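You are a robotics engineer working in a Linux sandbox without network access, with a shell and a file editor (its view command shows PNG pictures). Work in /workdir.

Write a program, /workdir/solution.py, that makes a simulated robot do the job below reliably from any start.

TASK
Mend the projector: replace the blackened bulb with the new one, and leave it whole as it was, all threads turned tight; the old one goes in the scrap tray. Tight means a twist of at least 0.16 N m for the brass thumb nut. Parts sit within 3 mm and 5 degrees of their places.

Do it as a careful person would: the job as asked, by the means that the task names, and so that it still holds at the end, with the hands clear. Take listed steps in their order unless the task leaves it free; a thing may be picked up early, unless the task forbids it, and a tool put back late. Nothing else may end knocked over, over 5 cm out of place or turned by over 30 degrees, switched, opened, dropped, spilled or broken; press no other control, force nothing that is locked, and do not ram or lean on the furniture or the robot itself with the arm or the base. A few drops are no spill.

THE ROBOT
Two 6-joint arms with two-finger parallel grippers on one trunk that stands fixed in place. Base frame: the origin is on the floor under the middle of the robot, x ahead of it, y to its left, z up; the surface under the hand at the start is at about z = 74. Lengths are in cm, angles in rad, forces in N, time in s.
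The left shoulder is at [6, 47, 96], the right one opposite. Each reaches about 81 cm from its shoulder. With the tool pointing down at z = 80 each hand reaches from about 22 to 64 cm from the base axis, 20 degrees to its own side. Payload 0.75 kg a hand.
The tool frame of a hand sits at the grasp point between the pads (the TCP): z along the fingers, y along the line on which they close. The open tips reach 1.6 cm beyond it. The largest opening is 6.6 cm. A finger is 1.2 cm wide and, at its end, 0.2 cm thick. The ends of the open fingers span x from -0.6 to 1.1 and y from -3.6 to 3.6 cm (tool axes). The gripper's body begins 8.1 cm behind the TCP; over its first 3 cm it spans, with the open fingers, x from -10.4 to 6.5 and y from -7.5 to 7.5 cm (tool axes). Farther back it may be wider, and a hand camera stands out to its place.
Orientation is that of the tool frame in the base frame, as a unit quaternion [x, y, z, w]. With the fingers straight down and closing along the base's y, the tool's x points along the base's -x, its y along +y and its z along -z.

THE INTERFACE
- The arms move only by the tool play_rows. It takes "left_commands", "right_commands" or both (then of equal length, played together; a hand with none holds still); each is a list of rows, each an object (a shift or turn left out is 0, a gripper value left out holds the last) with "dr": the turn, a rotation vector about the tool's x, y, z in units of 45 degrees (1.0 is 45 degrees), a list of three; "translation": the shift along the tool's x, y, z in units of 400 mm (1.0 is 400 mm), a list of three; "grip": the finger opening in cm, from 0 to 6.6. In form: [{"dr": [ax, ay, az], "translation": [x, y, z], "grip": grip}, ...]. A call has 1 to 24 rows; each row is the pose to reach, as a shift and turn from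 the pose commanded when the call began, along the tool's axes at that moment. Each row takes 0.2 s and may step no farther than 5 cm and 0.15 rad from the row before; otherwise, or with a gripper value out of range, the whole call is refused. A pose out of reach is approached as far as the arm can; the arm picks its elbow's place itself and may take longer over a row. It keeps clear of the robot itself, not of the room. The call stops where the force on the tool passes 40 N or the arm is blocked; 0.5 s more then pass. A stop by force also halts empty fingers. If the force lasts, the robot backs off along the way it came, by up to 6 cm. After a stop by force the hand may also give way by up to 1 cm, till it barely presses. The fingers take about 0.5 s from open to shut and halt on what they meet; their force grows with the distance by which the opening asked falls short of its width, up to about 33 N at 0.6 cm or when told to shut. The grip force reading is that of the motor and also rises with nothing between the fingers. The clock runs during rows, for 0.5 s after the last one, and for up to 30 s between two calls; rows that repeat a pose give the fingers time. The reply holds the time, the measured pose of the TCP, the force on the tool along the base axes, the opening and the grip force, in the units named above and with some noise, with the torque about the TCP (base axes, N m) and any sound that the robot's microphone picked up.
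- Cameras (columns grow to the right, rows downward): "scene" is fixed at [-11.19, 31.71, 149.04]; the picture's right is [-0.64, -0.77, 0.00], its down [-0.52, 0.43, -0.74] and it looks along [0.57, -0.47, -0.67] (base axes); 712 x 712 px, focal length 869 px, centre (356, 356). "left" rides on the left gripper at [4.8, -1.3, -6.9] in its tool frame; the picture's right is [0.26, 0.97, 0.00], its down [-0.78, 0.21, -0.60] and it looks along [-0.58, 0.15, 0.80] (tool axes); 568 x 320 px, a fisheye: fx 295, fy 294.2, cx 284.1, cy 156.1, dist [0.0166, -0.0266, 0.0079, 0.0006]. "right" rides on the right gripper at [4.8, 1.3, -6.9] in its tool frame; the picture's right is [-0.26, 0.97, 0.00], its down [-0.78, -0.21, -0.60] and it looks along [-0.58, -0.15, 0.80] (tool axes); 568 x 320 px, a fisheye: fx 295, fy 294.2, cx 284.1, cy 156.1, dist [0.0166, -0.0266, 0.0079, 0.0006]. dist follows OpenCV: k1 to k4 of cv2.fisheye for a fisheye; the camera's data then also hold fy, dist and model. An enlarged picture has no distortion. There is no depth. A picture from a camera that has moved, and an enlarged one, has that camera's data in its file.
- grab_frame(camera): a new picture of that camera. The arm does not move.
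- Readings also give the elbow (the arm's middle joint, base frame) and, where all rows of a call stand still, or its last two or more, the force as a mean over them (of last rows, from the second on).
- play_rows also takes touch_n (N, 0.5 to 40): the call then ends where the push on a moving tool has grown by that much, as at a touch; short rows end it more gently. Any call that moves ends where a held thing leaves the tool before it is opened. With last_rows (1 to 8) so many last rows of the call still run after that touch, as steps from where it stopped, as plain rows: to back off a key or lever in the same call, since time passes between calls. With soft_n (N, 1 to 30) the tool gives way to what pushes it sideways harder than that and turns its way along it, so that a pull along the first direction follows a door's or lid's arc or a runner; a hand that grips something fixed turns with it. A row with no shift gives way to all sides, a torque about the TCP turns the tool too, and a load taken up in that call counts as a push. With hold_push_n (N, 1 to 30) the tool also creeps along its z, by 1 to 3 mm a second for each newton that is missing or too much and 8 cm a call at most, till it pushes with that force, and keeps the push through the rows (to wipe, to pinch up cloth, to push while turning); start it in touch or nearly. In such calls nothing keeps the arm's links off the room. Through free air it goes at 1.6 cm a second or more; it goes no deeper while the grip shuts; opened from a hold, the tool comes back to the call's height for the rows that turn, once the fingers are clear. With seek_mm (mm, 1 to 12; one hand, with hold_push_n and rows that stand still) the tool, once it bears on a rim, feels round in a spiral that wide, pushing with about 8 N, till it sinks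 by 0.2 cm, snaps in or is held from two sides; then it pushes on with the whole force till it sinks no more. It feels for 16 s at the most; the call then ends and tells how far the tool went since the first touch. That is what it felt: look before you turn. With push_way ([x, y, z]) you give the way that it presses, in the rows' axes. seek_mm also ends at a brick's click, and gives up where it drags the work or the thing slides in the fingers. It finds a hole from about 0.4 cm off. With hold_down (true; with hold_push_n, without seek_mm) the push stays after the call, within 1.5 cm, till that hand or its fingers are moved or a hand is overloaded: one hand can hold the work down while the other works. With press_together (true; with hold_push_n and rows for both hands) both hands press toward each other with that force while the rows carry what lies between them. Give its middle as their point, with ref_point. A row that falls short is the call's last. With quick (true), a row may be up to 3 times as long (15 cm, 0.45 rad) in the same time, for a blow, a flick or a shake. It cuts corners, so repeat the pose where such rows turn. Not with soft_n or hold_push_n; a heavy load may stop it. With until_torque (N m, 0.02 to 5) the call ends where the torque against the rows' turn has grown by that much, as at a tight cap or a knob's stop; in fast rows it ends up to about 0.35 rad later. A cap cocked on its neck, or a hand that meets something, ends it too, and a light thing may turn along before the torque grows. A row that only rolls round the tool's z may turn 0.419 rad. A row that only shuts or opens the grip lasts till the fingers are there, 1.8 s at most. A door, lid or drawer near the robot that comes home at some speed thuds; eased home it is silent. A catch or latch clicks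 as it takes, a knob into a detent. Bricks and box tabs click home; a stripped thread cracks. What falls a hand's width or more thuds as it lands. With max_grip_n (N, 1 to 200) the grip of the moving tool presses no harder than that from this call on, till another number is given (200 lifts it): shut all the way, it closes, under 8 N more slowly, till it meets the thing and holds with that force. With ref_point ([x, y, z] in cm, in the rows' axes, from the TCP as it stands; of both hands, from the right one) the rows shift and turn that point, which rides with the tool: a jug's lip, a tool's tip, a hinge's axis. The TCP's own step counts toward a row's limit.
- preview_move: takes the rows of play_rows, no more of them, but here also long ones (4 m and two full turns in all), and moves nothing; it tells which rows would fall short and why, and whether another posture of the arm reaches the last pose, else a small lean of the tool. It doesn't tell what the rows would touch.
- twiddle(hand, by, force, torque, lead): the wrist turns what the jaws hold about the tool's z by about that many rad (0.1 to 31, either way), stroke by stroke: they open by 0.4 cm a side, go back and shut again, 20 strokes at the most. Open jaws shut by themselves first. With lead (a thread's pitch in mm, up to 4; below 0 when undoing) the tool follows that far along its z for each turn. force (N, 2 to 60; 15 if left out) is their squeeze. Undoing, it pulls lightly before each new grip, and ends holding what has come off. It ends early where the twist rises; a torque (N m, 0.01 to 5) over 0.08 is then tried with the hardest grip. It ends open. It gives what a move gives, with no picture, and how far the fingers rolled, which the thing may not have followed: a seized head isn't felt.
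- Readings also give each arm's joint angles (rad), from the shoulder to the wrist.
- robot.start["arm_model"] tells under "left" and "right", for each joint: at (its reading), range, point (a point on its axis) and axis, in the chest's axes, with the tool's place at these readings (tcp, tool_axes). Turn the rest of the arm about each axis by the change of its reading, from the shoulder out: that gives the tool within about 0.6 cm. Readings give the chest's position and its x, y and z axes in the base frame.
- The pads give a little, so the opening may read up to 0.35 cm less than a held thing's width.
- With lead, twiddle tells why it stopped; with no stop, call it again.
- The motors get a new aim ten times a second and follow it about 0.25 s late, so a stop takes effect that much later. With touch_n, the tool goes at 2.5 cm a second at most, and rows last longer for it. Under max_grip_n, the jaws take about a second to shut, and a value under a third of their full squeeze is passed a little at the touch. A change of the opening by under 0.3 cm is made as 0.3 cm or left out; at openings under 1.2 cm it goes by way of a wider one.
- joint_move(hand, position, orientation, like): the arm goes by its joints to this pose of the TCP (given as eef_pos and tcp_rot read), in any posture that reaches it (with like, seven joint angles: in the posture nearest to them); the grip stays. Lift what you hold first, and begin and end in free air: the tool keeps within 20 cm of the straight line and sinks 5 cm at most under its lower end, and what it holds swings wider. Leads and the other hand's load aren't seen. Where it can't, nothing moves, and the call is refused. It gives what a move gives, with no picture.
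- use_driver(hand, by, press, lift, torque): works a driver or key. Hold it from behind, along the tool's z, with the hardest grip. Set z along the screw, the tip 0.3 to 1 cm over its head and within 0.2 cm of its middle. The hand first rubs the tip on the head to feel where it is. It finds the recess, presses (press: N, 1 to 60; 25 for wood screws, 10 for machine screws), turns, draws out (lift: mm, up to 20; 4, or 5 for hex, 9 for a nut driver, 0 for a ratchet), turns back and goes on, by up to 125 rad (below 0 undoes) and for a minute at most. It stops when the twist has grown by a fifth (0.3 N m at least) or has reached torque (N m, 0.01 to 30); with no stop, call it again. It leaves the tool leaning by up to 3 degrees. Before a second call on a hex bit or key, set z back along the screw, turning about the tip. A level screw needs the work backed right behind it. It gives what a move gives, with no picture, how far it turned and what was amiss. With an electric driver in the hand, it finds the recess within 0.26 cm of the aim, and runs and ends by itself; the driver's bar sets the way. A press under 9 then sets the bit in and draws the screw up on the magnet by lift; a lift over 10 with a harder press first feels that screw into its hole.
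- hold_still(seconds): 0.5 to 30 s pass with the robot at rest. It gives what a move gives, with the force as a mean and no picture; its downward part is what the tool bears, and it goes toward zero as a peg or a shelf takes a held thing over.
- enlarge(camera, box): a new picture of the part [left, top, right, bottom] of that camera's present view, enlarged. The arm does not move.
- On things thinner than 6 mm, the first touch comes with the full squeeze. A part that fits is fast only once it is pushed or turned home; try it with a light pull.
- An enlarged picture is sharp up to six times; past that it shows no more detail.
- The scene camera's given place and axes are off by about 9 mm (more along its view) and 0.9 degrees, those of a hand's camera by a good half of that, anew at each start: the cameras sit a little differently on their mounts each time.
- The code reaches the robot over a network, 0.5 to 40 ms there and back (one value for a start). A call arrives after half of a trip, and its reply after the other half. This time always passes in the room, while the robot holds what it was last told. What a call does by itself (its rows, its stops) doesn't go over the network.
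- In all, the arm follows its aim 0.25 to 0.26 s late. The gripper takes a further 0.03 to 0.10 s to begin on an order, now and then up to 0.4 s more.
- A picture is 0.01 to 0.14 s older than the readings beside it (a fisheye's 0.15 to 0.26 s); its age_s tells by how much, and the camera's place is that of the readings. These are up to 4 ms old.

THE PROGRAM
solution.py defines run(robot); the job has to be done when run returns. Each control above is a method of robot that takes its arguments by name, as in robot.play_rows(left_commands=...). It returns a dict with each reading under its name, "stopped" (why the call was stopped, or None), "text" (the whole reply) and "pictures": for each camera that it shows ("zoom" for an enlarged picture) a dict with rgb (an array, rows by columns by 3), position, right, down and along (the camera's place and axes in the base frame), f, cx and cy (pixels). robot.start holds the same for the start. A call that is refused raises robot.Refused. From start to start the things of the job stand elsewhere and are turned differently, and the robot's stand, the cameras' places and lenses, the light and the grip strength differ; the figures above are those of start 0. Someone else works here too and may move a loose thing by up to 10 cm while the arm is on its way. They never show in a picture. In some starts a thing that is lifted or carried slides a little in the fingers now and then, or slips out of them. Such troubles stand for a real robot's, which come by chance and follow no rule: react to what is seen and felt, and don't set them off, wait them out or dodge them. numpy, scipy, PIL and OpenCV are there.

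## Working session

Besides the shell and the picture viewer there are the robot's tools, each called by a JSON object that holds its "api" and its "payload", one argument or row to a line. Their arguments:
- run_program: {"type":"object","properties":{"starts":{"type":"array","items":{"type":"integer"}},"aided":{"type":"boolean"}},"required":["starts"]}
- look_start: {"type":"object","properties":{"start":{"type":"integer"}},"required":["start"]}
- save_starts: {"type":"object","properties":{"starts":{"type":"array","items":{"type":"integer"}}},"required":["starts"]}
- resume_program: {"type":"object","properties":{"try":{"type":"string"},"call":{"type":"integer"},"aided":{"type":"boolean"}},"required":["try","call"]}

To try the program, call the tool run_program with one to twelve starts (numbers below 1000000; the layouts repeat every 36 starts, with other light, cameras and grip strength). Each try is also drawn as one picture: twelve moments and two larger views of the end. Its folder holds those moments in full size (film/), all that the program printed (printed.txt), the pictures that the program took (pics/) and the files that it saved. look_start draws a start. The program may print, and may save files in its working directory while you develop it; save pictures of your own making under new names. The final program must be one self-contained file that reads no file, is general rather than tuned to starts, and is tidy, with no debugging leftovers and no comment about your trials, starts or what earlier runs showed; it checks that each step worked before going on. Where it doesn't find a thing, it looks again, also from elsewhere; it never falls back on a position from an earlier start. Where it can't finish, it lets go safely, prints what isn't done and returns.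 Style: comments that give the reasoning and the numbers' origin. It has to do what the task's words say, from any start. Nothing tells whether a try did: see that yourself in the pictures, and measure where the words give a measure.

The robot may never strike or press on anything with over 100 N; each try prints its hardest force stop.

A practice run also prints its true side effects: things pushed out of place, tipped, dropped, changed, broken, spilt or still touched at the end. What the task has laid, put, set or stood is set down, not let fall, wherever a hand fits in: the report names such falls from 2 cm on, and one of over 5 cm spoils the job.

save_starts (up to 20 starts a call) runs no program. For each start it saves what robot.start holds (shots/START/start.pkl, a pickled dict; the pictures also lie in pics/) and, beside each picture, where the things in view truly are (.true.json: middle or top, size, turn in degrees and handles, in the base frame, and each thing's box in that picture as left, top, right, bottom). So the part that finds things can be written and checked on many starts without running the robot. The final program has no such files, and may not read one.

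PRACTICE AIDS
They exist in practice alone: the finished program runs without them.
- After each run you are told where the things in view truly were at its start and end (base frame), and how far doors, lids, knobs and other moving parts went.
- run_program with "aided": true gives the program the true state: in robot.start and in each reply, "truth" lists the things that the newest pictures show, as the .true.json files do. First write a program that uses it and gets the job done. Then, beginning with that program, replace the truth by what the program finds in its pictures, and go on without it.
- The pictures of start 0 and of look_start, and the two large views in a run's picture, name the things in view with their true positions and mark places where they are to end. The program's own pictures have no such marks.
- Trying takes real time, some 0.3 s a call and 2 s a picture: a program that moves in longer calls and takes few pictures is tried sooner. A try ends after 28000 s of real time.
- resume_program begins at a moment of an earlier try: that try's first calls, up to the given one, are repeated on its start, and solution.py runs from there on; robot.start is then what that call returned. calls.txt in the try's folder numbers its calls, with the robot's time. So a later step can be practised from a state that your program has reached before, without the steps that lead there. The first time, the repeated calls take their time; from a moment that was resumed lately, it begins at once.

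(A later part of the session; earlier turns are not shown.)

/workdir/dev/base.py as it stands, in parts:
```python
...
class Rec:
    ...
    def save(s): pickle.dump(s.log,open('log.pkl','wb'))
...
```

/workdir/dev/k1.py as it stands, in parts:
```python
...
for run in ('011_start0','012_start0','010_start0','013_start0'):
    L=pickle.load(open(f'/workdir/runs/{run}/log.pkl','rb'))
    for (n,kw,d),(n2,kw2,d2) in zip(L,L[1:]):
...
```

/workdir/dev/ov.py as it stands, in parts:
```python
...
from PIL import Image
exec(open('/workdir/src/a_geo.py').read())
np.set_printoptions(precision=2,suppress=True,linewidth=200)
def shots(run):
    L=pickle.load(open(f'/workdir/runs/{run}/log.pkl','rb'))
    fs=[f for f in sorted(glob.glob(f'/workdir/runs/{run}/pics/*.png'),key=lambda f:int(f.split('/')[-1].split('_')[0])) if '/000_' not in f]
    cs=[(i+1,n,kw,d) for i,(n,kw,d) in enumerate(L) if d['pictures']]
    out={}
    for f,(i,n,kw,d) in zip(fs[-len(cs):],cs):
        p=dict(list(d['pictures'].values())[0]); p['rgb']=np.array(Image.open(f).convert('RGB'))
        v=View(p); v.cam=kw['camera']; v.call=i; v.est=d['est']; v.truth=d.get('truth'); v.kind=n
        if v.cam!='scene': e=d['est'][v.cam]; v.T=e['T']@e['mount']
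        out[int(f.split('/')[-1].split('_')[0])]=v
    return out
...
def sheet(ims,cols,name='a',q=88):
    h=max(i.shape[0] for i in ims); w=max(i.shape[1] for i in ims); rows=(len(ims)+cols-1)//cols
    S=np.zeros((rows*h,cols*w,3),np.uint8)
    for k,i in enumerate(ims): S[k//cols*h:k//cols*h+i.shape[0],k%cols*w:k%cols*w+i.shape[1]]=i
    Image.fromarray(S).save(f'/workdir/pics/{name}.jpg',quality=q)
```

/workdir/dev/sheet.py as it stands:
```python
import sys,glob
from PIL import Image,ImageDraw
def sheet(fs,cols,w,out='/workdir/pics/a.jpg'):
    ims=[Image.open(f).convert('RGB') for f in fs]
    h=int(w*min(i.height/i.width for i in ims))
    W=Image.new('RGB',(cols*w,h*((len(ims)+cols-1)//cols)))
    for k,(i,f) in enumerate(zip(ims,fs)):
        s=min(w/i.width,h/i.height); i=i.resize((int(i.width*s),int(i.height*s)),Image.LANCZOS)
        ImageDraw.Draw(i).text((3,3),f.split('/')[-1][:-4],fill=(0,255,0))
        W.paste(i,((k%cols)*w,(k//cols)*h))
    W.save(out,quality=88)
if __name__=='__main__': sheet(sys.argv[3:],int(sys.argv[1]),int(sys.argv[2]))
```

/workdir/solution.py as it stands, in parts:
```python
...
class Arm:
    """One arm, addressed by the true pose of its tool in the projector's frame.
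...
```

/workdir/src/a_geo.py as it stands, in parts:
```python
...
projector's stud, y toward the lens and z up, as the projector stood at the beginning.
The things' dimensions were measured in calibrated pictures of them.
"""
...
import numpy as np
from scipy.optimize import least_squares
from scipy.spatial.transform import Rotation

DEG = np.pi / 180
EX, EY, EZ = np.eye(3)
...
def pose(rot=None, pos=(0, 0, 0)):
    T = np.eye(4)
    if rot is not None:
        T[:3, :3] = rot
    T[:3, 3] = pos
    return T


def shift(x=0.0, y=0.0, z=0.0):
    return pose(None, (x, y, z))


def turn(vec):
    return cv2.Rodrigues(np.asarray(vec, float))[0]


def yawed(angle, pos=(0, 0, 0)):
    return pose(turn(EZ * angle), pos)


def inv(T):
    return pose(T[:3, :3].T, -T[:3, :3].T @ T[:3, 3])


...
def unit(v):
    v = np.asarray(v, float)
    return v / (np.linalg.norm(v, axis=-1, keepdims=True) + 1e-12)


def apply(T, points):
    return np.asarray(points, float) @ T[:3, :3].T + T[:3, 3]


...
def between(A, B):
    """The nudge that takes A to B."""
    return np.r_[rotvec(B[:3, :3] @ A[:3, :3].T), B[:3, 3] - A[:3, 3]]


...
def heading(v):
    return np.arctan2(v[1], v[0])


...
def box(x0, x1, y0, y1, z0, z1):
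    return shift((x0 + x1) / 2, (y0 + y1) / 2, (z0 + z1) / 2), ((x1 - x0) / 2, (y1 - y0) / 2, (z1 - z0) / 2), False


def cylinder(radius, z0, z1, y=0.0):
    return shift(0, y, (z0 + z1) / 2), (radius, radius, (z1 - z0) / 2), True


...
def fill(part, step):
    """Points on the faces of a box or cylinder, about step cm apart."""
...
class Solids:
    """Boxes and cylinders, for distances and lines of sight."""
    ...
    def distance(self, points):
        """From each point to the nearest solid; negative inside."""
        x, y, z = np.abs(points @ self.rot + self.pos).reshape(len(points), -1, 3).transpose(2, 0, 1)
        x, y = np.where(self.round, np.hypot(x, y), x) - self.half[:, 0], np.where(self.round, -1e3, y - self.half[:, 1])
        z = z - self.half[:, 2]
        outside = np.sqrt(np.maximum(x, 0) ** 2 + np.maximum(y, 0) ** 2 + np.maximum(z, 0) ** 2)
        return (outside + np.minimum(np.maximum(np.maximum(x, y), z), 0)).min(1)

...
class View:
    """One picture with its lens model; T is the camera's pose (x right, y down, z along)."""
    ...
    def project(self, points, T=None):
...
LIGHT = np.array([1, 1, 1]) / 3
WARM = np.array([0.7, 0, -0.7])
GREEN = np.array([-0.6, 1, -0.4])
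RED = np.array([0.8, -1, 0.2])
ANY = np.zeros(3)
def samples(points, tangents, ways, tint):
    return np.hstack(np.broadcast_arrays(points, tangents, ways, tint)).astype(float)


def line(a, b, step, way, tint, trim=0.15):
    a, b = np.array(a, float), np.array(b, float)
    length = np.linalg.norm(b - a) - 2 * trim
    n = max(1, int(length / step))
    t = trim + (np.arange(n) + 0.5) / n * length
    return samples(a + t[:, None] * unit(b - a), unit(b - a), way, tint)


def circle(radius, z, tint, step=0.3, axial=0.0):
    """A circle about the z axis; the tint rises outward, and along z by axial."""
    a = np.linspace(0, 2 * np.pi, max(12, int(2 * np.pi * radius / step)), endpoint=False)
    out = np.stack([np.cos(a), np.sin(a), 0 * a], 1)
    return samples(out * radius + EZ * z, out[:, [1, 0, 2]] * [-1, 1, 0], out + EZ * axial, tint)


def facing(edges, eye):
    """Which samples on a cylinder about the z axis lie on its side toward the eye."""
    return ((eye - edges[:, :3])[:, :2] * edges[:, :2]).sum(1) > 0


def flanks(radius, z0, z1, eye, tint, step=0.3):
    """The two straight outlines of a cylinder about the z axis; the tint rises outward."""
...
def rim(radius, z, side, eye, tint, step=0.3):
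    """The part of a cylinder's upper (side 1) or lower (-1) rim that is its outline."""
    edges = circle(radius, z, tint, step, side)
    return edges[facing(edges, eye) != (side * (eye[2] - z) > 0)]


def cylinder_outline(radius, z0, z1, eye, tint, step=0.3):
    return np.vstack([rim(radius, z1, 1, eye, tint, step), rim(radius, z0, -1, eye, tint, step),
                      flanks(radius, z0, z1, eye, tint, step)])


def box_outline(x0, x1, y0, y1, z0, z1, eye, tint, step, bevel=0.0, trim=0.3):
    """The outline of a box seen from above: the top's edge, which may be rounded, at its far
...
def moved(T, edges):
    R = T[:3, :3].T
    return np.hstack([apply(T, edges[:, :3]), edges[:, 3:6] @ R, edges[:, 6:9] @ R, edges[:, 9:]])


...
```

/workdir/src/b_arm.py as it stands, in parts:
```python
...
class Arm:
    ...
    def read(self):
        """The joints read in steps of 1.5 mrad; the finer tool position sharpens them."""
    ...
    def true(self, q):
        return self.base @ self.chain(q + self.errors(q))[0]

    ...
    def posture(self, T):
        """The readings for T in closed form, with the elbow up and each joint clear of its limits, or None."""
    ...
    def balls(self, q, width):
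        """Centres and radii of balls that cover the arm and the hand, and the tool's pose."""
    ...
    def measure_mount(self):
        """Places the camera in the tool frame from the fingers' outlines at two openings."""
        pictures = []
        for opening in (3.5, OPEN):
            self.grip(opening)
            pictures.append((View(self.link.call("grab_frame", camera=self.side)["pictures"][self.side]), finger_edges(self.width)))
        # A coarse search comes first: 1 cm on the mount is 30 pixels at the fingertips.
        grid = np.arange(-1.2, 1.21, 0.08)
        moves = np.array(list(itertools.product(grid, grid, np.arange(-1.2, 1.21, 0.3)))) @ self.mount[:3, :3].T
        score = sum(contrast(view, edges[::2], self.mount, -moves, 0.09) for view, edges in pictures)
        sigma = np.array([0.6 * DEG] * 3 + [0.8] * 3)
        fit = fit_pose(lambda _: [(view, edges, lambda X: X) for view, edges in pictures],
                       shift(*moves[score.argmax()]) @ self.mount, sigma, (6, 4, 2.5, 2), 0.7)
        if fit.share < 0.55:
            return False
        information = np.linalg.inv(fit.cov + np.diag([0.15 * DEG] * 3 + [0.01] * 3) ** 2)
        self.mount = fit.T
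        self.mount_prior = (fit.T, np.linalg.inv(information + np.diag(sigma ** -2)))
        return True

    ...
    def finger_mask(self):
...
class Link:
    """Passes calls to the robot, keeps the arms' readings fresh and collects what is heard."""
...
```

```bash
cd /workdir && P=runs/012_start0/pics; python3 dev/sheet.py 3 568 $P/020_left.png $P/025_left.png $P/159_left.png $P/166_left.png $P/190_left.png $P/205_left.png $P/218_left.png $P/237_left.png $P/242_left.png $P/259_left.png $P/281_left.png $P/305_left.png
```

```text
Traceback (most recent call last):
  File "/workdir/dev/sheet.py", line 12, in <module>
    if __name__=='__main__': sheet(sys.argv[3:],int(sys.argv[1]),int(sys.argv[2]))
                             ~~~~~^^^^^^^^^^^^^^^^^^^^^^^^^^^^^^^^^^^^^^^^^^^^^^^^
  File "/workdir/dev/sheet.py", line 4, in sheet
    ims=[Image.open(f).convert('RGB') for f in fs]
         ~~~~~~~~~~^^^
FileNotFoundError: [Errno 2] No such file or directory: 'runs/012_start0/pics/020_left.png'
```

View /workdir/pics/a.jpg

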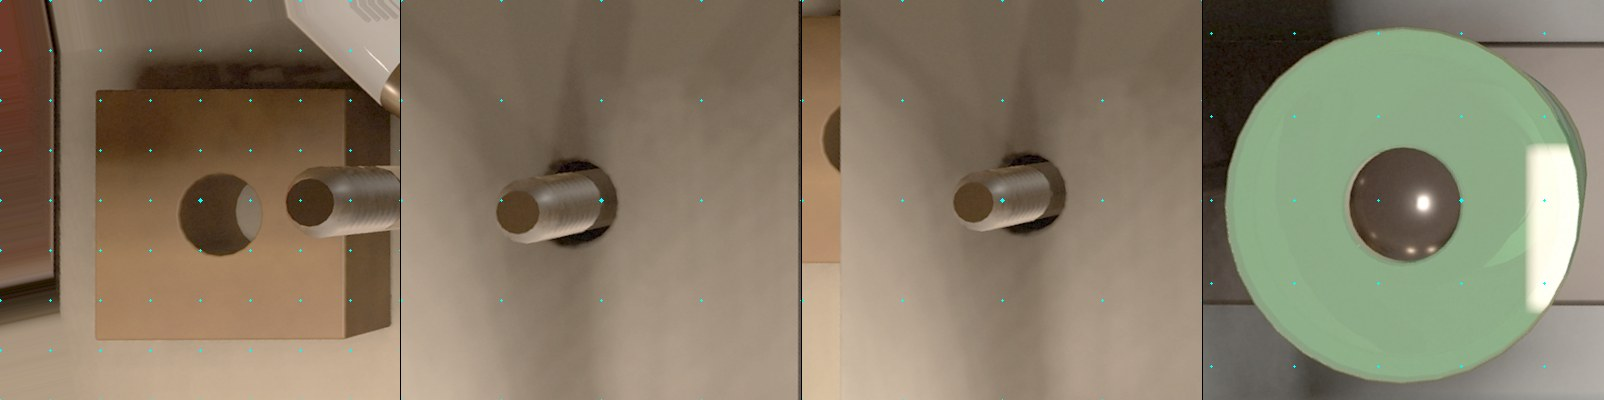

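```bash
cd /workdir && for r in 009 011 012 013; do echo $r; ls runs/${r}_start0/pics | grep png | tr '\n' ' ' | cut -c1-900; echo; done; P=runs/011_start0/pics; Q=runs/012_start0/pics; python3 dev/sheet.py 3 568 $P/020_left.png $P/025_left.png $P/126_left.png $P/134_left.png $P/163_left.png $P/170_left.png $Q/237_left.png $Q/242_left.png $Q/259_left.png $Q/278_left.png $Q/300_left.png $Q/305_left.png
```

```text
009
000_left.png 000_right.png 000_scene.png 005_left.png 007_left.png 009_left.png 012_left.png 015_left.png 017_left.png 020_left.png 025_left.png 032_left.png 037_left.png 050_left.png 055_left.png 068_left.png 073_left.png 080_left.png 085_left.png 091_left.png 095_left.png 102_left.png 106_left.png 112_left.png 117_left.png 124_left.png 126_left.png 127_scene.png 130_left.png 134_left.png 139_left.png 142_left.png 143_zoom.png 146_left.png 150_left.png 163_left.png 165_left.png 168_left.png 170_left.png 171_scene.png 178_left.png 181_left.png 182_scene.png 

011
000_left.png 000_right.png 000_scene.png 005_left.png 007_left.png 009_left.png 012_left.png 015_left.png 017_left.png 020_left.png 025_left.png 031_left.png 036_left.png 043_left.png 048_left.png 055_left.png 060_left.png 072_left.png 077_left.png 088_left.png 093_left.png 099_left.png 104_left.png 111_left.png 116_left.png 122_left.png 127_left.png 134_left.png 138_left.png 146_left.png 151_left.png 157_left.png 159_left.png 160_scene.png 163_left.png 166_left.png 171_left.png 174_left.png 175_zoom.png 177_left.png 190_left.png 199_left.png 201_left.png 203_left.png 205_left.png 206_scene.png 212_left.png 216_left.png 217_scene.png 

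012
218_left.png 219_zoom.png 222_left.png 223_zoom.png 225_left.png 226_zoom.png 228_left.png 229_zoom.png 232_left.png 233_zoom.png 237_left.png 240_left.png 242_left.png 244_left.png 246_left.png 248_left.png 252_left.png 256_left.png 259_left.png 260_zoom.png 262_left.png 263_zoom.png 266_left.png 267_zoom.png 269_left.png 270_zoom.png 273_left.png 274_zoom.png 278_left.png 281_left.png 284_left.png 286_left.png 288_left.png 290_left.png 292_left.png 294_left.png 296_left.png 298_left.png 300_left.png 302_zoom.png 303_zoom.png 305_left.png 306_zoom.png 309_left.png 310_zoom.png 

013
311_zoom.png 312_scene.png 316_left.png 318_left.png 320_left.png 324_left.png 325_zoom.png 326_zoom.png 331_left.png 332_zoom.png 333_zoom.png 337_left.png 338_zoom.png 339_zoom.png 343_left.png 344_zoom.png 345_zoom.png 349_left.png 350_zoom.png 351_zoom.png 357_left.png 358_zoom.png 359_zoom.png 
Traceback (most recent call last):
  File "/workdir/dev/sheet.py", line 12, in <module>
    if __name__=='__main__': sheet(sys.argv[3:],int(sys.argv[1]),int(sys.argv[2]))
                             ~~~~~^^^^^^^^^^^^^^^^^^^^^^^^^^^^^^^^^^^^^^^^^^^^^^^^
  File "/workdir/dev/sheet.py", line 4, in sheet
    ims=[Image.open(f).convert('RGB') for f in fs]
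         ~~~~~~~~~~^^^
FileNotFoundError: [Errno 2] No such file or directory: 'runs/011_start0/pics/126_left.png'
```

View /workdir/pics/a.jpg

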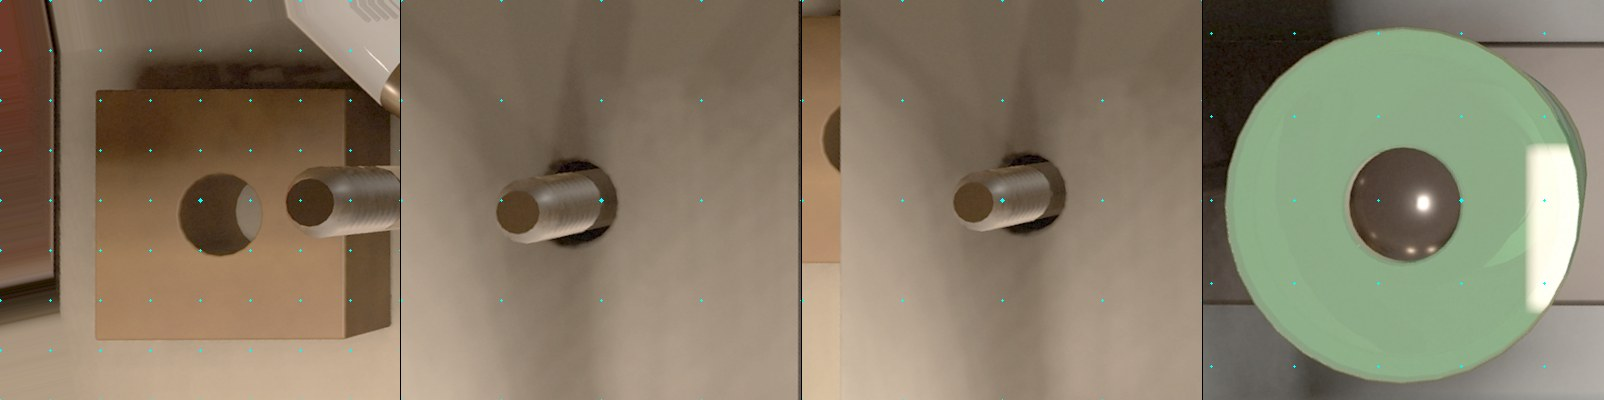

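```bash
cd /workdir && P=runs/011_start0/pics; Q=runs/012_start0/pics; python3 dev/sheet.py 3 568 $P/020_left.png $P/025_left.png $P/159_left.png $P/166_left.png $P/177_left.png $P/205_left.png $Q/237_left.png $Q/242_left.png $Q/259_left.png $Q/278_left.png $Q/300_left.png $Q/305_left.png
```

```text
(no output)
```

View /workdir/pics/a.jpg

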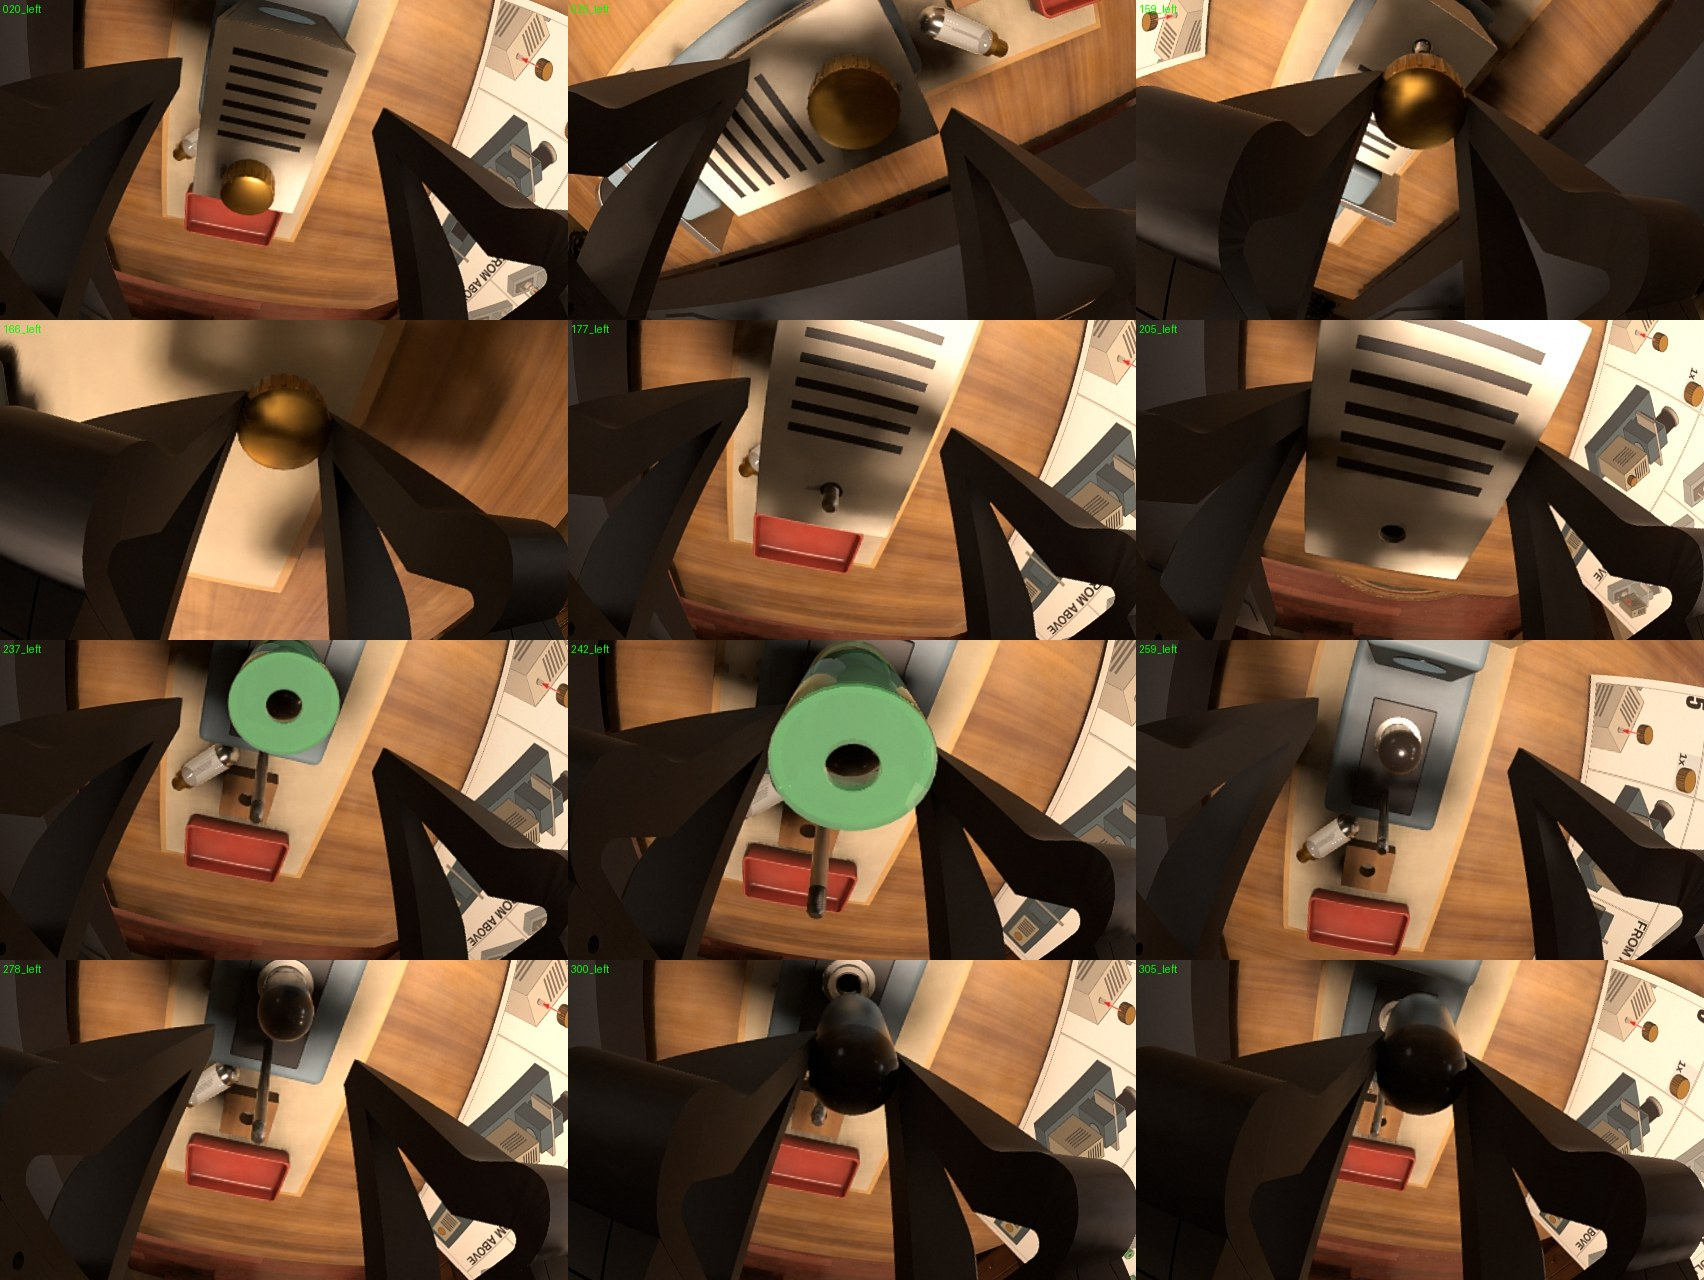

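```bash
cd /workdir && Q=runs/013_start0/pics; python3 dev/sheet.py 4 400 $Q/311_zoom.png $Q/320_left.png $Q/325_zoom.png $Q/332_zoom.png $Q/338_zoom.png $Q/344_zoom.png $Q/350_zoom.png $Q/358_zoom.png; cat runs/013_start0/printed.txt | tail -5; cat runs/013_start0/trace.txt | tail; python3 - <<'E'
import json,glob,numpy as np
from PIL import Image
ims=[]
for s in range(36):
    for c in ('right','left'):
        t=[t for t in json.load(open(f'shots/{s}/pics/000_{c}.true.json'))['things'] if 'new bulb' in t['name'] and 'box' in t]
        if t:
            b=t[0]['box']; cx,cy=(b[0]+b[2])//2,(b[1]+b[3])//2
            ims.append(Image.open(f'shots/{s}/pics/000_{c}.png').convert('RGB').crop((cx-45,cy-45,cx+45,cy+45)).resize((180,180),Image.BICUBIC)); break
W=Image.new('RGB',(9*180,180*((len(ims)+8)//9)))
for k,i in enumerate(ims): W.paste(i,(k%9*180,k//9*180))
W.save('pics/b.jpg',quality=90); print(len(ims))
E
```

```text
    reply = self.follow(self.straight(T, speed), free, **options)
                        ~~~~~~~~~~~~~^^^^^^^^^^
  File "solution.py", line 573, in straight
    raise Trouble(f"the {self.side} arm cannot reach {np.round(T[:3, 3], 1)}")
<run_path>.Trouble: the left arm cannot reach [-5.  -6.7 93.4]
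[274] [('new bulb', [32.1, -2.3, 76.3], -43.0, 90), ('ned bulb', [36.2, -13.0, 78.7], -45.0, 53)]
[276] [('new bulb', [32.1, -2.3, 76.3], -43.0, 90), ('ned bulb', [35.5, -12.7, 76.7], -136.0, 90)]
[278] [('new bulb', [32.1, -2.3, 76.3], -43.0, 90), ('ned bulb', [35.5, -12.7, 76.7], -136.0, 90)]
34
```

View /workdir/pics/b.jpg

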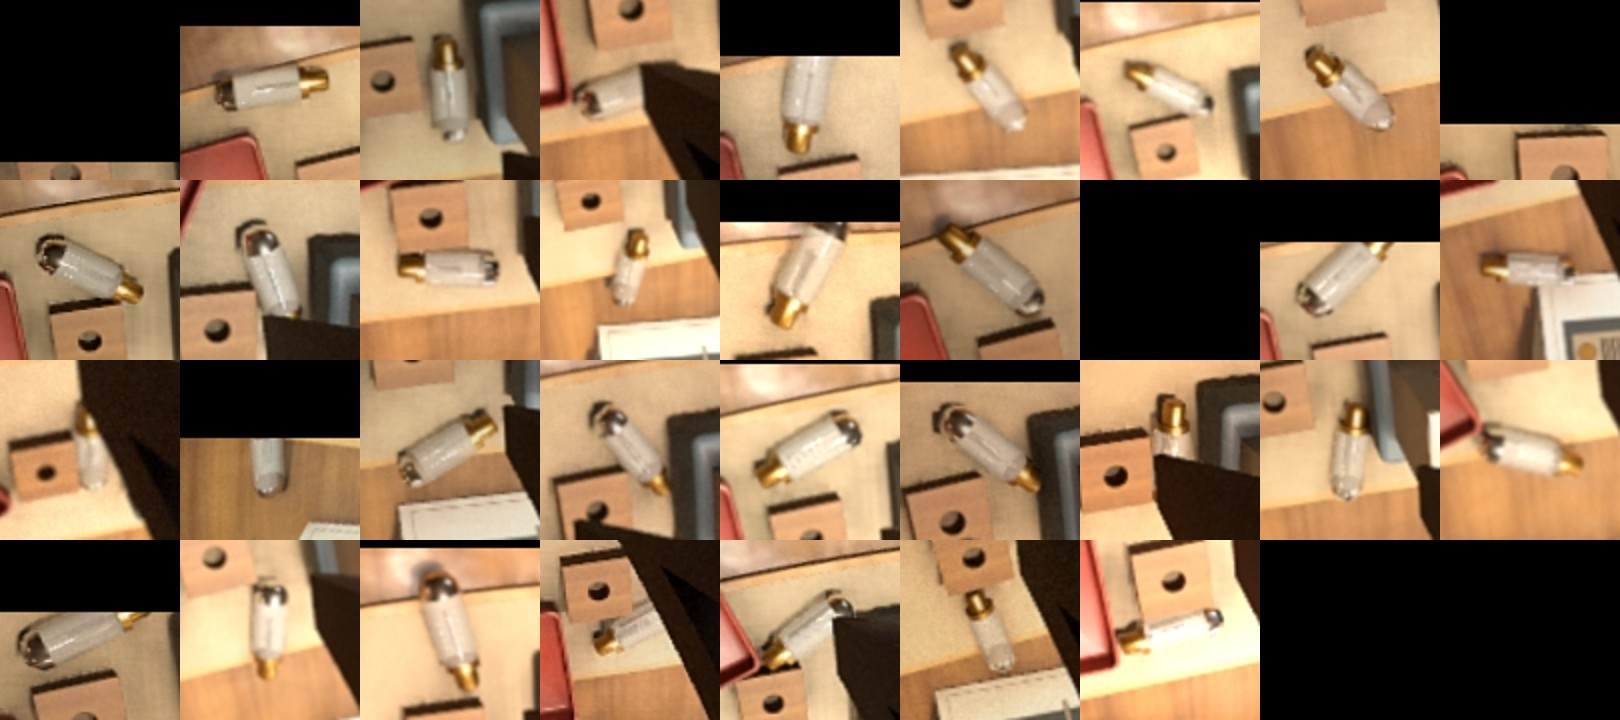

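```bash
cd /workdir && python3 - <<'E'
s=open('src/a_geo.py').read()
s=s.replace("GREEN = np.array([-0.6, 1, -0.4])","YELLOW = np.array([0, 0.8, -0.8])\nGREEN = np.array([-0.6, 1, -0.4])")
s=s.replace("from scipy.optimize import least_squares\n","from scipy.optimize import least_squares\nfrom scipy.spatial.distance import cdist\n")
open('src/a_geo.py','w').write(s)
E
cat > src/c_things.py <<'E'


# ------------------------------------------------------------------ the things

TABLE, BOARD = 74.0, 75.0  # heights of the table and of the lap board on it
BOARD_SPAN = (-9.5, 9.5, -22.6, 39.4)
SOCKET = shift(0, 4.3, 0)  # in the projector's frame, whose origin is the stud's foot, on the lamp plate
FURNITURE = [box(-40, 60, -70, 90, 60, TABLE), box(*BOARD_SPAN, TABLE, BOARD),
             box(-2.5, 2.5, -12.2, -7.2, BOARD, 76.8),  # the wooden block
             # The leaflet stands anywhere behind this plane, which leans back by 20 degrees as it does.
             (pose(turn(EY * 20 * DEG), (11.5, 0, TABLE)) @ shift(20, 0, 14), (20, 60, 14.5), False)]
STAND = box(-30, 19, -70, 70, 0, 83.5)  # the robot's own, in the base frame


def floor_under(x, y):
    x0, x1, y0, y1 = BOARD_SPAN
    return BOARD if x0 < x < x1 and y0 < y < y1 else TABLE


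def louvre_edges():
    """Six slots of 4 x 0.3 cm, 0.8 apart. Their short ends count double, as they alone tell x."""
    parts = []
    for y, s in itertools.product(2.4 + 0.8 * np.arange(6), (-1, 1)):
        parts.append(line((-2, y + 0.15 * s, 0), (2, y + 0.15 * s, 0), 0.45, s * EY, LIGHT))
        parts += [line((2 * s, y - 0.15, 0), (2 * s, y + 0.15, 0), 0.3, s * EX, LIGHT, 0.1)] * 2
    return np.vstack(parts)


COVER_TOP = np.vstack([louvre_edges(), box_outline(-2.9, 2.9, -2, 7.6, 0, 0, EZ, ANY, 0.45), circle(0.43, 0, LIGHT)])


def projector_edges(eye):
    over = apply(inv(SOCKET), eye)
    socket = np.vstack([cylinder_outline(1.75, 0, 0.5, over, -LIGHT), circle(0.8, 1.5, LIGHT, 0.25)])
    return np.vstack([box_outline(-4.8, 4.8, -3, 22.7, -5, -0.6, eye, WARM, 0.9, bevel=0.6, trim=0.8),
                      box_outline(-2.5, 2.5, -1.6, 7.2, -0.6, 0, eye, ANY, 0.6), moved(SOCKET, socket),
                      flanks(0.3, 3, 10, eye, ANY, 0.5)])


def nut_edges(eye):
    return cylinder_outline(1.3, 0, 1.5, eye, -YELLOW, 0.2)


def glass_edges(eye):
    top = circle(2.15, 0, ANY)
    return np.vstack([cylinder_outline(2.15, -8.6, 0, eye, -GREEN), top[facing(top, eye)], circle(0.68, 0, ANY, 0.25)])


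def bulb_edges(eye, tint):
    """The brass base and collar, the glass with the given tint, and its round tip."""
    centre, sight = EZ * 2.55, unit(eye - EZ * 2.55)
    u = unit(np.cross(sight, EZ + 1e-3))
    a = np.linspace(0, 2 * np.pi, 26, endpoint=False)[:, None]
    out = np.cos(a) * u + np.sin(a) * np.cross(sight, u)
    dip = 1.25 / np.linalg.norm(eye - centre)  # seen from near, a ball's outline lies toward the eye
    dome = samples(centre + 1.25 * (out * np.sqrt(1 - dip ** 2) + dip * sight), np.cross(sight, out), out, tint)
    seam = circle(1.15, -1.85, -YELLOW, 0.3, 10)
    return np.vstack([flanks(0.75, -3.8, -2.4, eye, -YELLOW, 0.2), rim(0.75, -3.8, -1, eye, -YELLOW, 0.2),
                      flanks(1.1, -2.4, -1.85, eye, -YELLOW, 0.15), seam[facing(seam, eye)],
                      flanks(1.25, -1.7, 2.55, eye, tint), dome[dome[:, 2] > 2.55]])


def tray_edges(eye):
    return box_outline(-3.75, 3.75, -5.75, 5.75, 0, 2.2, eye, -RED, 0.5, trim=0.9)


class Thing:
    """A rigid thing. It stands by itself, sits on the projector or is held by an arm (its parent)."""

    def __init__(self, name, parts, edges, gap, foot=0.0, seat=None, symmetry=0):
        self.name, self.parts, self.edges = name, parts, edges
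        self.gap = gap  # about half the width of its finest marks
        self.foot = foot  # how far its origin lies above what it stands on
        self.seat = seat  # its pose on the projector
        self.symmetry = symmetry  # the turn after which it looks the same again; 0 if round
        self.points = np.vstack([fill(part, 1.0) for part in parts])
        self.parent, self.local = None, None

    @property
    def T(self):
        return self.local if self.parent is None else self.parent.T @ self.local

    def set(self, T, parent=None):
        self.parent, self.local = parent, T if parent is None else inv(parent.T) @ T

    def resting(self, x, y, yaw):
        return yawed(yaw, (x, y, floor_under(x, y) + self.foot))

    def yaw(self, T):
        return heading(T[:3, 0])

    def turned(self, T):
        """The poses at which it would fill the same place."""
        return [T @ yawed(a) for a in np.arange(0, 2 * np.pi, 15 * DEG)] if self.symmetry == 0 else [T]


class Bulb(Thing):
    """7.6 x 2.5 cm, with the origin in its middle and z toward the tip. It rests lying."""

    def __init__(self, name, tint):
        parts = [cylinder(0.75, -3.8, -2.4), cylinder(1.1, -2.4, -1.85), cylinder(1.25, -1.85, 2.6), cylinder(0.75, 2.6, 3.55)]
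        super().__init__(name, parts, lambda eye: bulb_edges(eye, tint), 0.3, seat=SOCKET @ shift(0, 0, 4.1))

    @staticmethod
    def lying(x, y, floor, yaw, rise=0.0):
        """With the tip toward yaw and raised by the angle rise, just touching the floor."""
        height = max(radius * np.cos(rise) - z * np.sin(rise) for radius, z in ((0.75, -3.8), (1.25, -1.85), (1.25, 2.55)))
        return pose(turn(EZ * yaw) @ turn(EY * (np.pi / 2 - rise)), (x, y, floor + height))

    def resting(self, x, y, yaw):
        # With its middle just beyond the board's long edge, it slopes from that edge down to the table.
        outward, beyond = np.sign(x) * np.cos(yaw), abs(x) - BOARD_SPAN[1]
        slope = np.arcsin((BOARD - TABLE) / (2.5 + beyond / abs(outward))) if 0.2 < beyond < 3 * abs(outward) else 0
        return self.lying(x, y, floor_under(x - 0.2 * np.sign(x), y), yaw, -np.sign(outward) * slope)

    def yaw(self, T):
        return heading(T[:3, 2])


def make_things():
    projector = Thing("projector", [box(-4.8, 4.8, -3, 22.7, -5, -1.2), box(-4.3, 4.3, -2.5, 22.2, -1.2, -0.6),
                                    box(-2.5, 2.5, -1.6, 7.2, -0.6, 0), cylinder(0.3, 0, 10.2),
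                                    cylinder(1.75, 0, 0.5, SOCKET[1, 3]), cylinder(1.25, 0.5, 1.5, SOCKET[1, 3]),
                                    box(-3.2, 3.2, 9.8, 18, -0.6, 8), box(-6.5, 6.5, 13.3, 14.7, 2, 8.2),
                                    box(-2.4, 2.4, 18, 22.7, 2, 7)], projector_edges, 0.4, 5.0, symmetry=2 * np.pi)
    # The cover's origin is its hole, the glass's the middle of its top, the nut's and the tray's that of their feet.
    cover = Thing("cover", [box(-2.9, 2.9, -2, 7.6, -9.8, 0)], lambda eye: COVER_TOP, 0.15, 9.8, shift(0, 0, 9.2), 2 * np.pi)
    nut = Thing("nut", [cylinder(1.3, 0, 1.5)], nut_edges, 0.3, 0.0, cover.seat)
    glass = Thing("heat glass", [cylinder(2.15, -8.6, 0)], glass_edges, 0.4, 8.6, SOCKET @ shift(0, 0, 8.6))
    walls = [box(-3.75, 3.75, s * 5.5 - 0.25, s * 5.5 + 0.25, 0, 2.2) for s in (-1, 1)]
    walls += [box(s * 3.5 - 0.25, s * 3.5 + 0.25, -5.75, 5.75, 0, 2.2) for s in (-1, 1)]
    tray = Thing("tray", walls + [box(-3.75, 3.75, -5.75, 5.75, 0, 0.4)], tray_edges, 0.45, symmetry=np.pi)
    return projector, cover, nut, glass, Bulb("old bulb", LIGHT), Bulb("new bulb", WARM), tray
E
cat > dev/v.py <<'E'
import sys,pickle,json,glob,time,numpy as np,cv2
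from PIL import Image
for _f in ('a_geo','b_arm','c_things','d_room','e_job'):
    try: exec(compile(open(f'/workdir/src/{_f}.py').read(),_f,'exec'))
    except FileNotFoundError: pass
np.set_printoptions(precision=2,suppress=True,linewidth=200)
def shots(run,only=None):
    L=pickle.load(open(f'/workdir/runs/{run}/log.pkl','rb'))
    fs=[f for f in sorted(glob.glob(f'/workdir/runs/{run}/pics/*.png'),key=lambda f:int(f.split('/')[-1].split('_')[0])) if '/000_' not in f]
    cs=[(i+1,n,kw,d) for i,(n,kw,d) in enumerate(L) if d['pictures']]
    out={}
    for f,(i,n,kw,d) in zip(fs[-len(cs):],cs):
        k=int(f.split('/')[-1].split('_')[0])
        if only and k not in only: continue
        p=dict(list(d['pictures'].values())[0]); p['rgb']=np.array(Image.open(f).convert('RGB'))
        v=View(p); v.rgb=p['rgb']; v.cam=kw['camera']; v.call=i; v.est=d['est']; v.truth=d.get('truth'); v.kind=n; v.extra=d.get('extra')
        if v.cam!='scene':
            e=d['est'][v.cam]; v.T=e['T']@e['mount']
            if n=='grab_frame':
                a=Arm.__new__(Arm); a.lens=v; a.width=e['width']; a.mount=e['mount']; v.mask=a.finger_mask()
        out[k]=v
    return out
def bright(v,g=0.6): return (255*(v.rgb/255.)**g).astype(np.uint8)
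def draw(im,v,P,col=(0,255,255),s=1,r=1,T=None):
    for u in v.project(P,T):
        if np.all(np.abs(u)<5000): cv2.circle(im,tuple(int(x) for x in (u+.5)*s*16-8),int(r*16),col,-1,cv2.LINE_AA,4)
def sheet(ims,cols,name='a',q=88):
    h=max(i.shape[0] for i in ims); w=max(i.shape[1] for i in ims); rows=(len(ims)+cols-1)//cols
    S=np.zeros((rows*h,cols*w,3),np.uint8)
    for k,i in enumerate(ims): S[k//cols*h:k//cols*h+i.shape[0],k%cols*w:k%cols*w+i.shape[1]]=i
    Image.fromarray(S).save(f'/workdir/pics/{name}.jpg',quality=q)
def label(im,t): cv2.putText(im,str(t),(3,13),0,0.45,(0,255,0),1,cv2.LINE_AA); return im
class FakeRobot:
    class Refused(Exception): pass
    def __init__(s,n): s.start=pickle.load(open(f'/workdir/shots/{n}/start.pkl','rb'))
def truths(s):
    T={}
    for c in ['scene','left','right']:
        for t in json.load(open(f'/workdir/shots/{s}/pics/000_{c}.true.json'))['things']:
            if 'centre' in t: T[t['name']]=t
    return T
E
python3 - <<'E'
exec(open('/workdir/dev/v.py').read())
r=FakeRobot(0); link=Link(r); L=Arm(link,'left'); R=Arm(link,'right')
print(L.q,L.limits.T,L.clockwise,R.clockwise,L.points)
rng=np.random.default_rng(0)
for a in (L,R):
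  a.faults=np.r_[rng.normal(0,.04,6),.02,.02,.01]
  t=time.time(); worst=0;n=0
  for i in range(300):
    q=rng.uniform(a.limits[:,0]+.1,a.limits[:,1]-.1); q[0]=rng.uniform(-1,1); q[1]=rng.uniform(-.5,1); q[2]=rng.uniform(.6,2)
    T=a.true(q); p=a.posture(T)
    if p is None: n+=1; continue
    worst=max(worst,np.abs(p-q).max())
  print(worst,n,(time.time()-t)/300)
t=time.time()
for i in range(100): b=L.balls(L.q,6.6)
print((time.time()-t)/100,len(b[0]))
th=make_things(); S=Solids(FURNITURE+[p for x in th for p in x.parts])
t=time.time()
for i in range(100): S.distance(b[0])
print((time.time()-t)/100,[len(x.points) for x in th])
E
```

```text
[0.73 0.2  1.41 0.   1.56 0.72] [[-2.95 -1.72  0.5  -2.95  0.3  -2.95]
 [ 2.95  1.12  3.01  2.95  2.1   2.95]] -1.0 1.0 [[  6.    47.    91.2 ]
 [  6.    47.    96.  ]
 [ 14.72  39.25 124.27]
 [ 29.66  25.97 123.68]
 [ 37.13  19.33 123.38]
 [ 36.87  19.56 103.41]]
3.9247490488874965 1 0.0006070995330810547
0.01845190842426314 0 0.0009451166788736979
0.00030368566513061523 266
0.0003210949897766113 [2482, 442, 44, 232, 156, 156, 586]
```

```bash
cd /workdir && python3 - <<'E'
exec(open('/workdir/dev/v.py').read())
r=FakeRobot(0); link=Link(r); L=Arm(link,'left'); R=Arm(link,'right')
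print(L.axes,R.axes)
rng=np.random.default_rng(0)
for a in (L,R):
  a.faults=np.r_[rng.normal(0,.04,6),.02,.02,.01]
  for i in range(600):
    q=rng.uniform(a.limits[:,0]+.1,a.limits[:,1]-.1); q[0]=rng.uniform(-1,1); q[1]=rng.uniform(-.5,1); q[2]=rng.uniform(.6,2)
    T=a.true(q); p=a.posture(T)
    if p is None or np.abs(p-q).max()>.02: print(a.side,q,p, None if p is None else between(T,a.true(p)))
E
```

```text
[[ 0.    0.   -1.  ]
 [ 0.66  0.75  0.  ]
 [ 0.66  0.75  0.  ]
 [-0.75  0.66  0.03]
 [ 0.66  0.75 -0.  ]
 [ 0.01 -0.01  1.  ]] [[ 0.    0.    1.  ]
 [-0.81  0.58  0.  ]
 [-0.81  0.58  0.  ]
 [ 0.57  0.81  0.14]
 [-0.82  0.58  0.  ]
 [-0.01 -0.01 -1.  ]]
left [-0.52 -0.49  0.65 -1.99  0.6  -0.72] [ 2.62 -0.36  0.65  1.93  0.58 -1.64] [-0.    0.    0.    0.06  0.02 -0.01]
left [-0.06 -0.45  0.66  0.97  0.77  1.19] None None
left [ 0.4  -0.48  0.74 -0.3   0.93 -1.59] None None
right [-0.18 -0.46  0.61 -2.06  1.92 -1.18] [ 2.95 -0.43  0.61  1.01  1.68 -1.6 ] [ 0.    0.   -0.    0.11 -0.    0.03]
right [-0.75 -0.49  0.65 -1.33  1.5  -1.85] [ 2.38 -0.44  0.65  1.84  1.64 -2.34] [ 0.    0.   -0.    0.1  -0.05 -0.01]
```

```bash
cd /workdir && python3 dev/sheet.py 3 520 shots/17/pics/000_scene.png shots/19/pics/000_scene.png shots/20/pics/000_scene.png; python3 - <<'E'
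import json
for s in range(36):
    o=None;out=''
    for c in ['scene','left','right']:
        for t in json.load(open(f'/workdir/shots/{s}/pics/000_{c}.true.json'))['things']:
            if 'nut' in t['name'] and 'centre' in t: o=t['centre']
            if 'leaflet' in t['name']: out={k:v for k,v in t.items() if k not in('name','box')}
    if s in (0,2,17,19,20,27,12): print(s,o,out)
E
```

```text
0 [36.7, 5.1, 89.9] {'centre': [69.8, 3.4, 87.3], 'size': [42.0, 19.3, 26.5], 'yaw': -78.0, 'tilt': 0, 'foot_top_z': [74.0, 100.5]}
2 [36.7, 5.1, 89.9] {'centre': [62.2, 16.2, 87.3], 'size': [42.0, 19.3, 26.5], 'yaw': -78.0, 'tilt': 0, 'foot_top_z': [74.0, 100.5]}
12 [46.7, 5.1, 89.9] 
17 [41.7, 5.1, 89.9] 
19 [51.7, 10.1, 89.9] 
20 [36.7, 15.1, 89.9] {'centre': [60.1, 34.2, 87.3], 'size': [42.0, 19.3, 26.5], 'yaw': -84.0, 'tilt': 0, 'foot_top_z': [74.0, 100.5]}
27 [41.7, 0.1, 89.9] 
```

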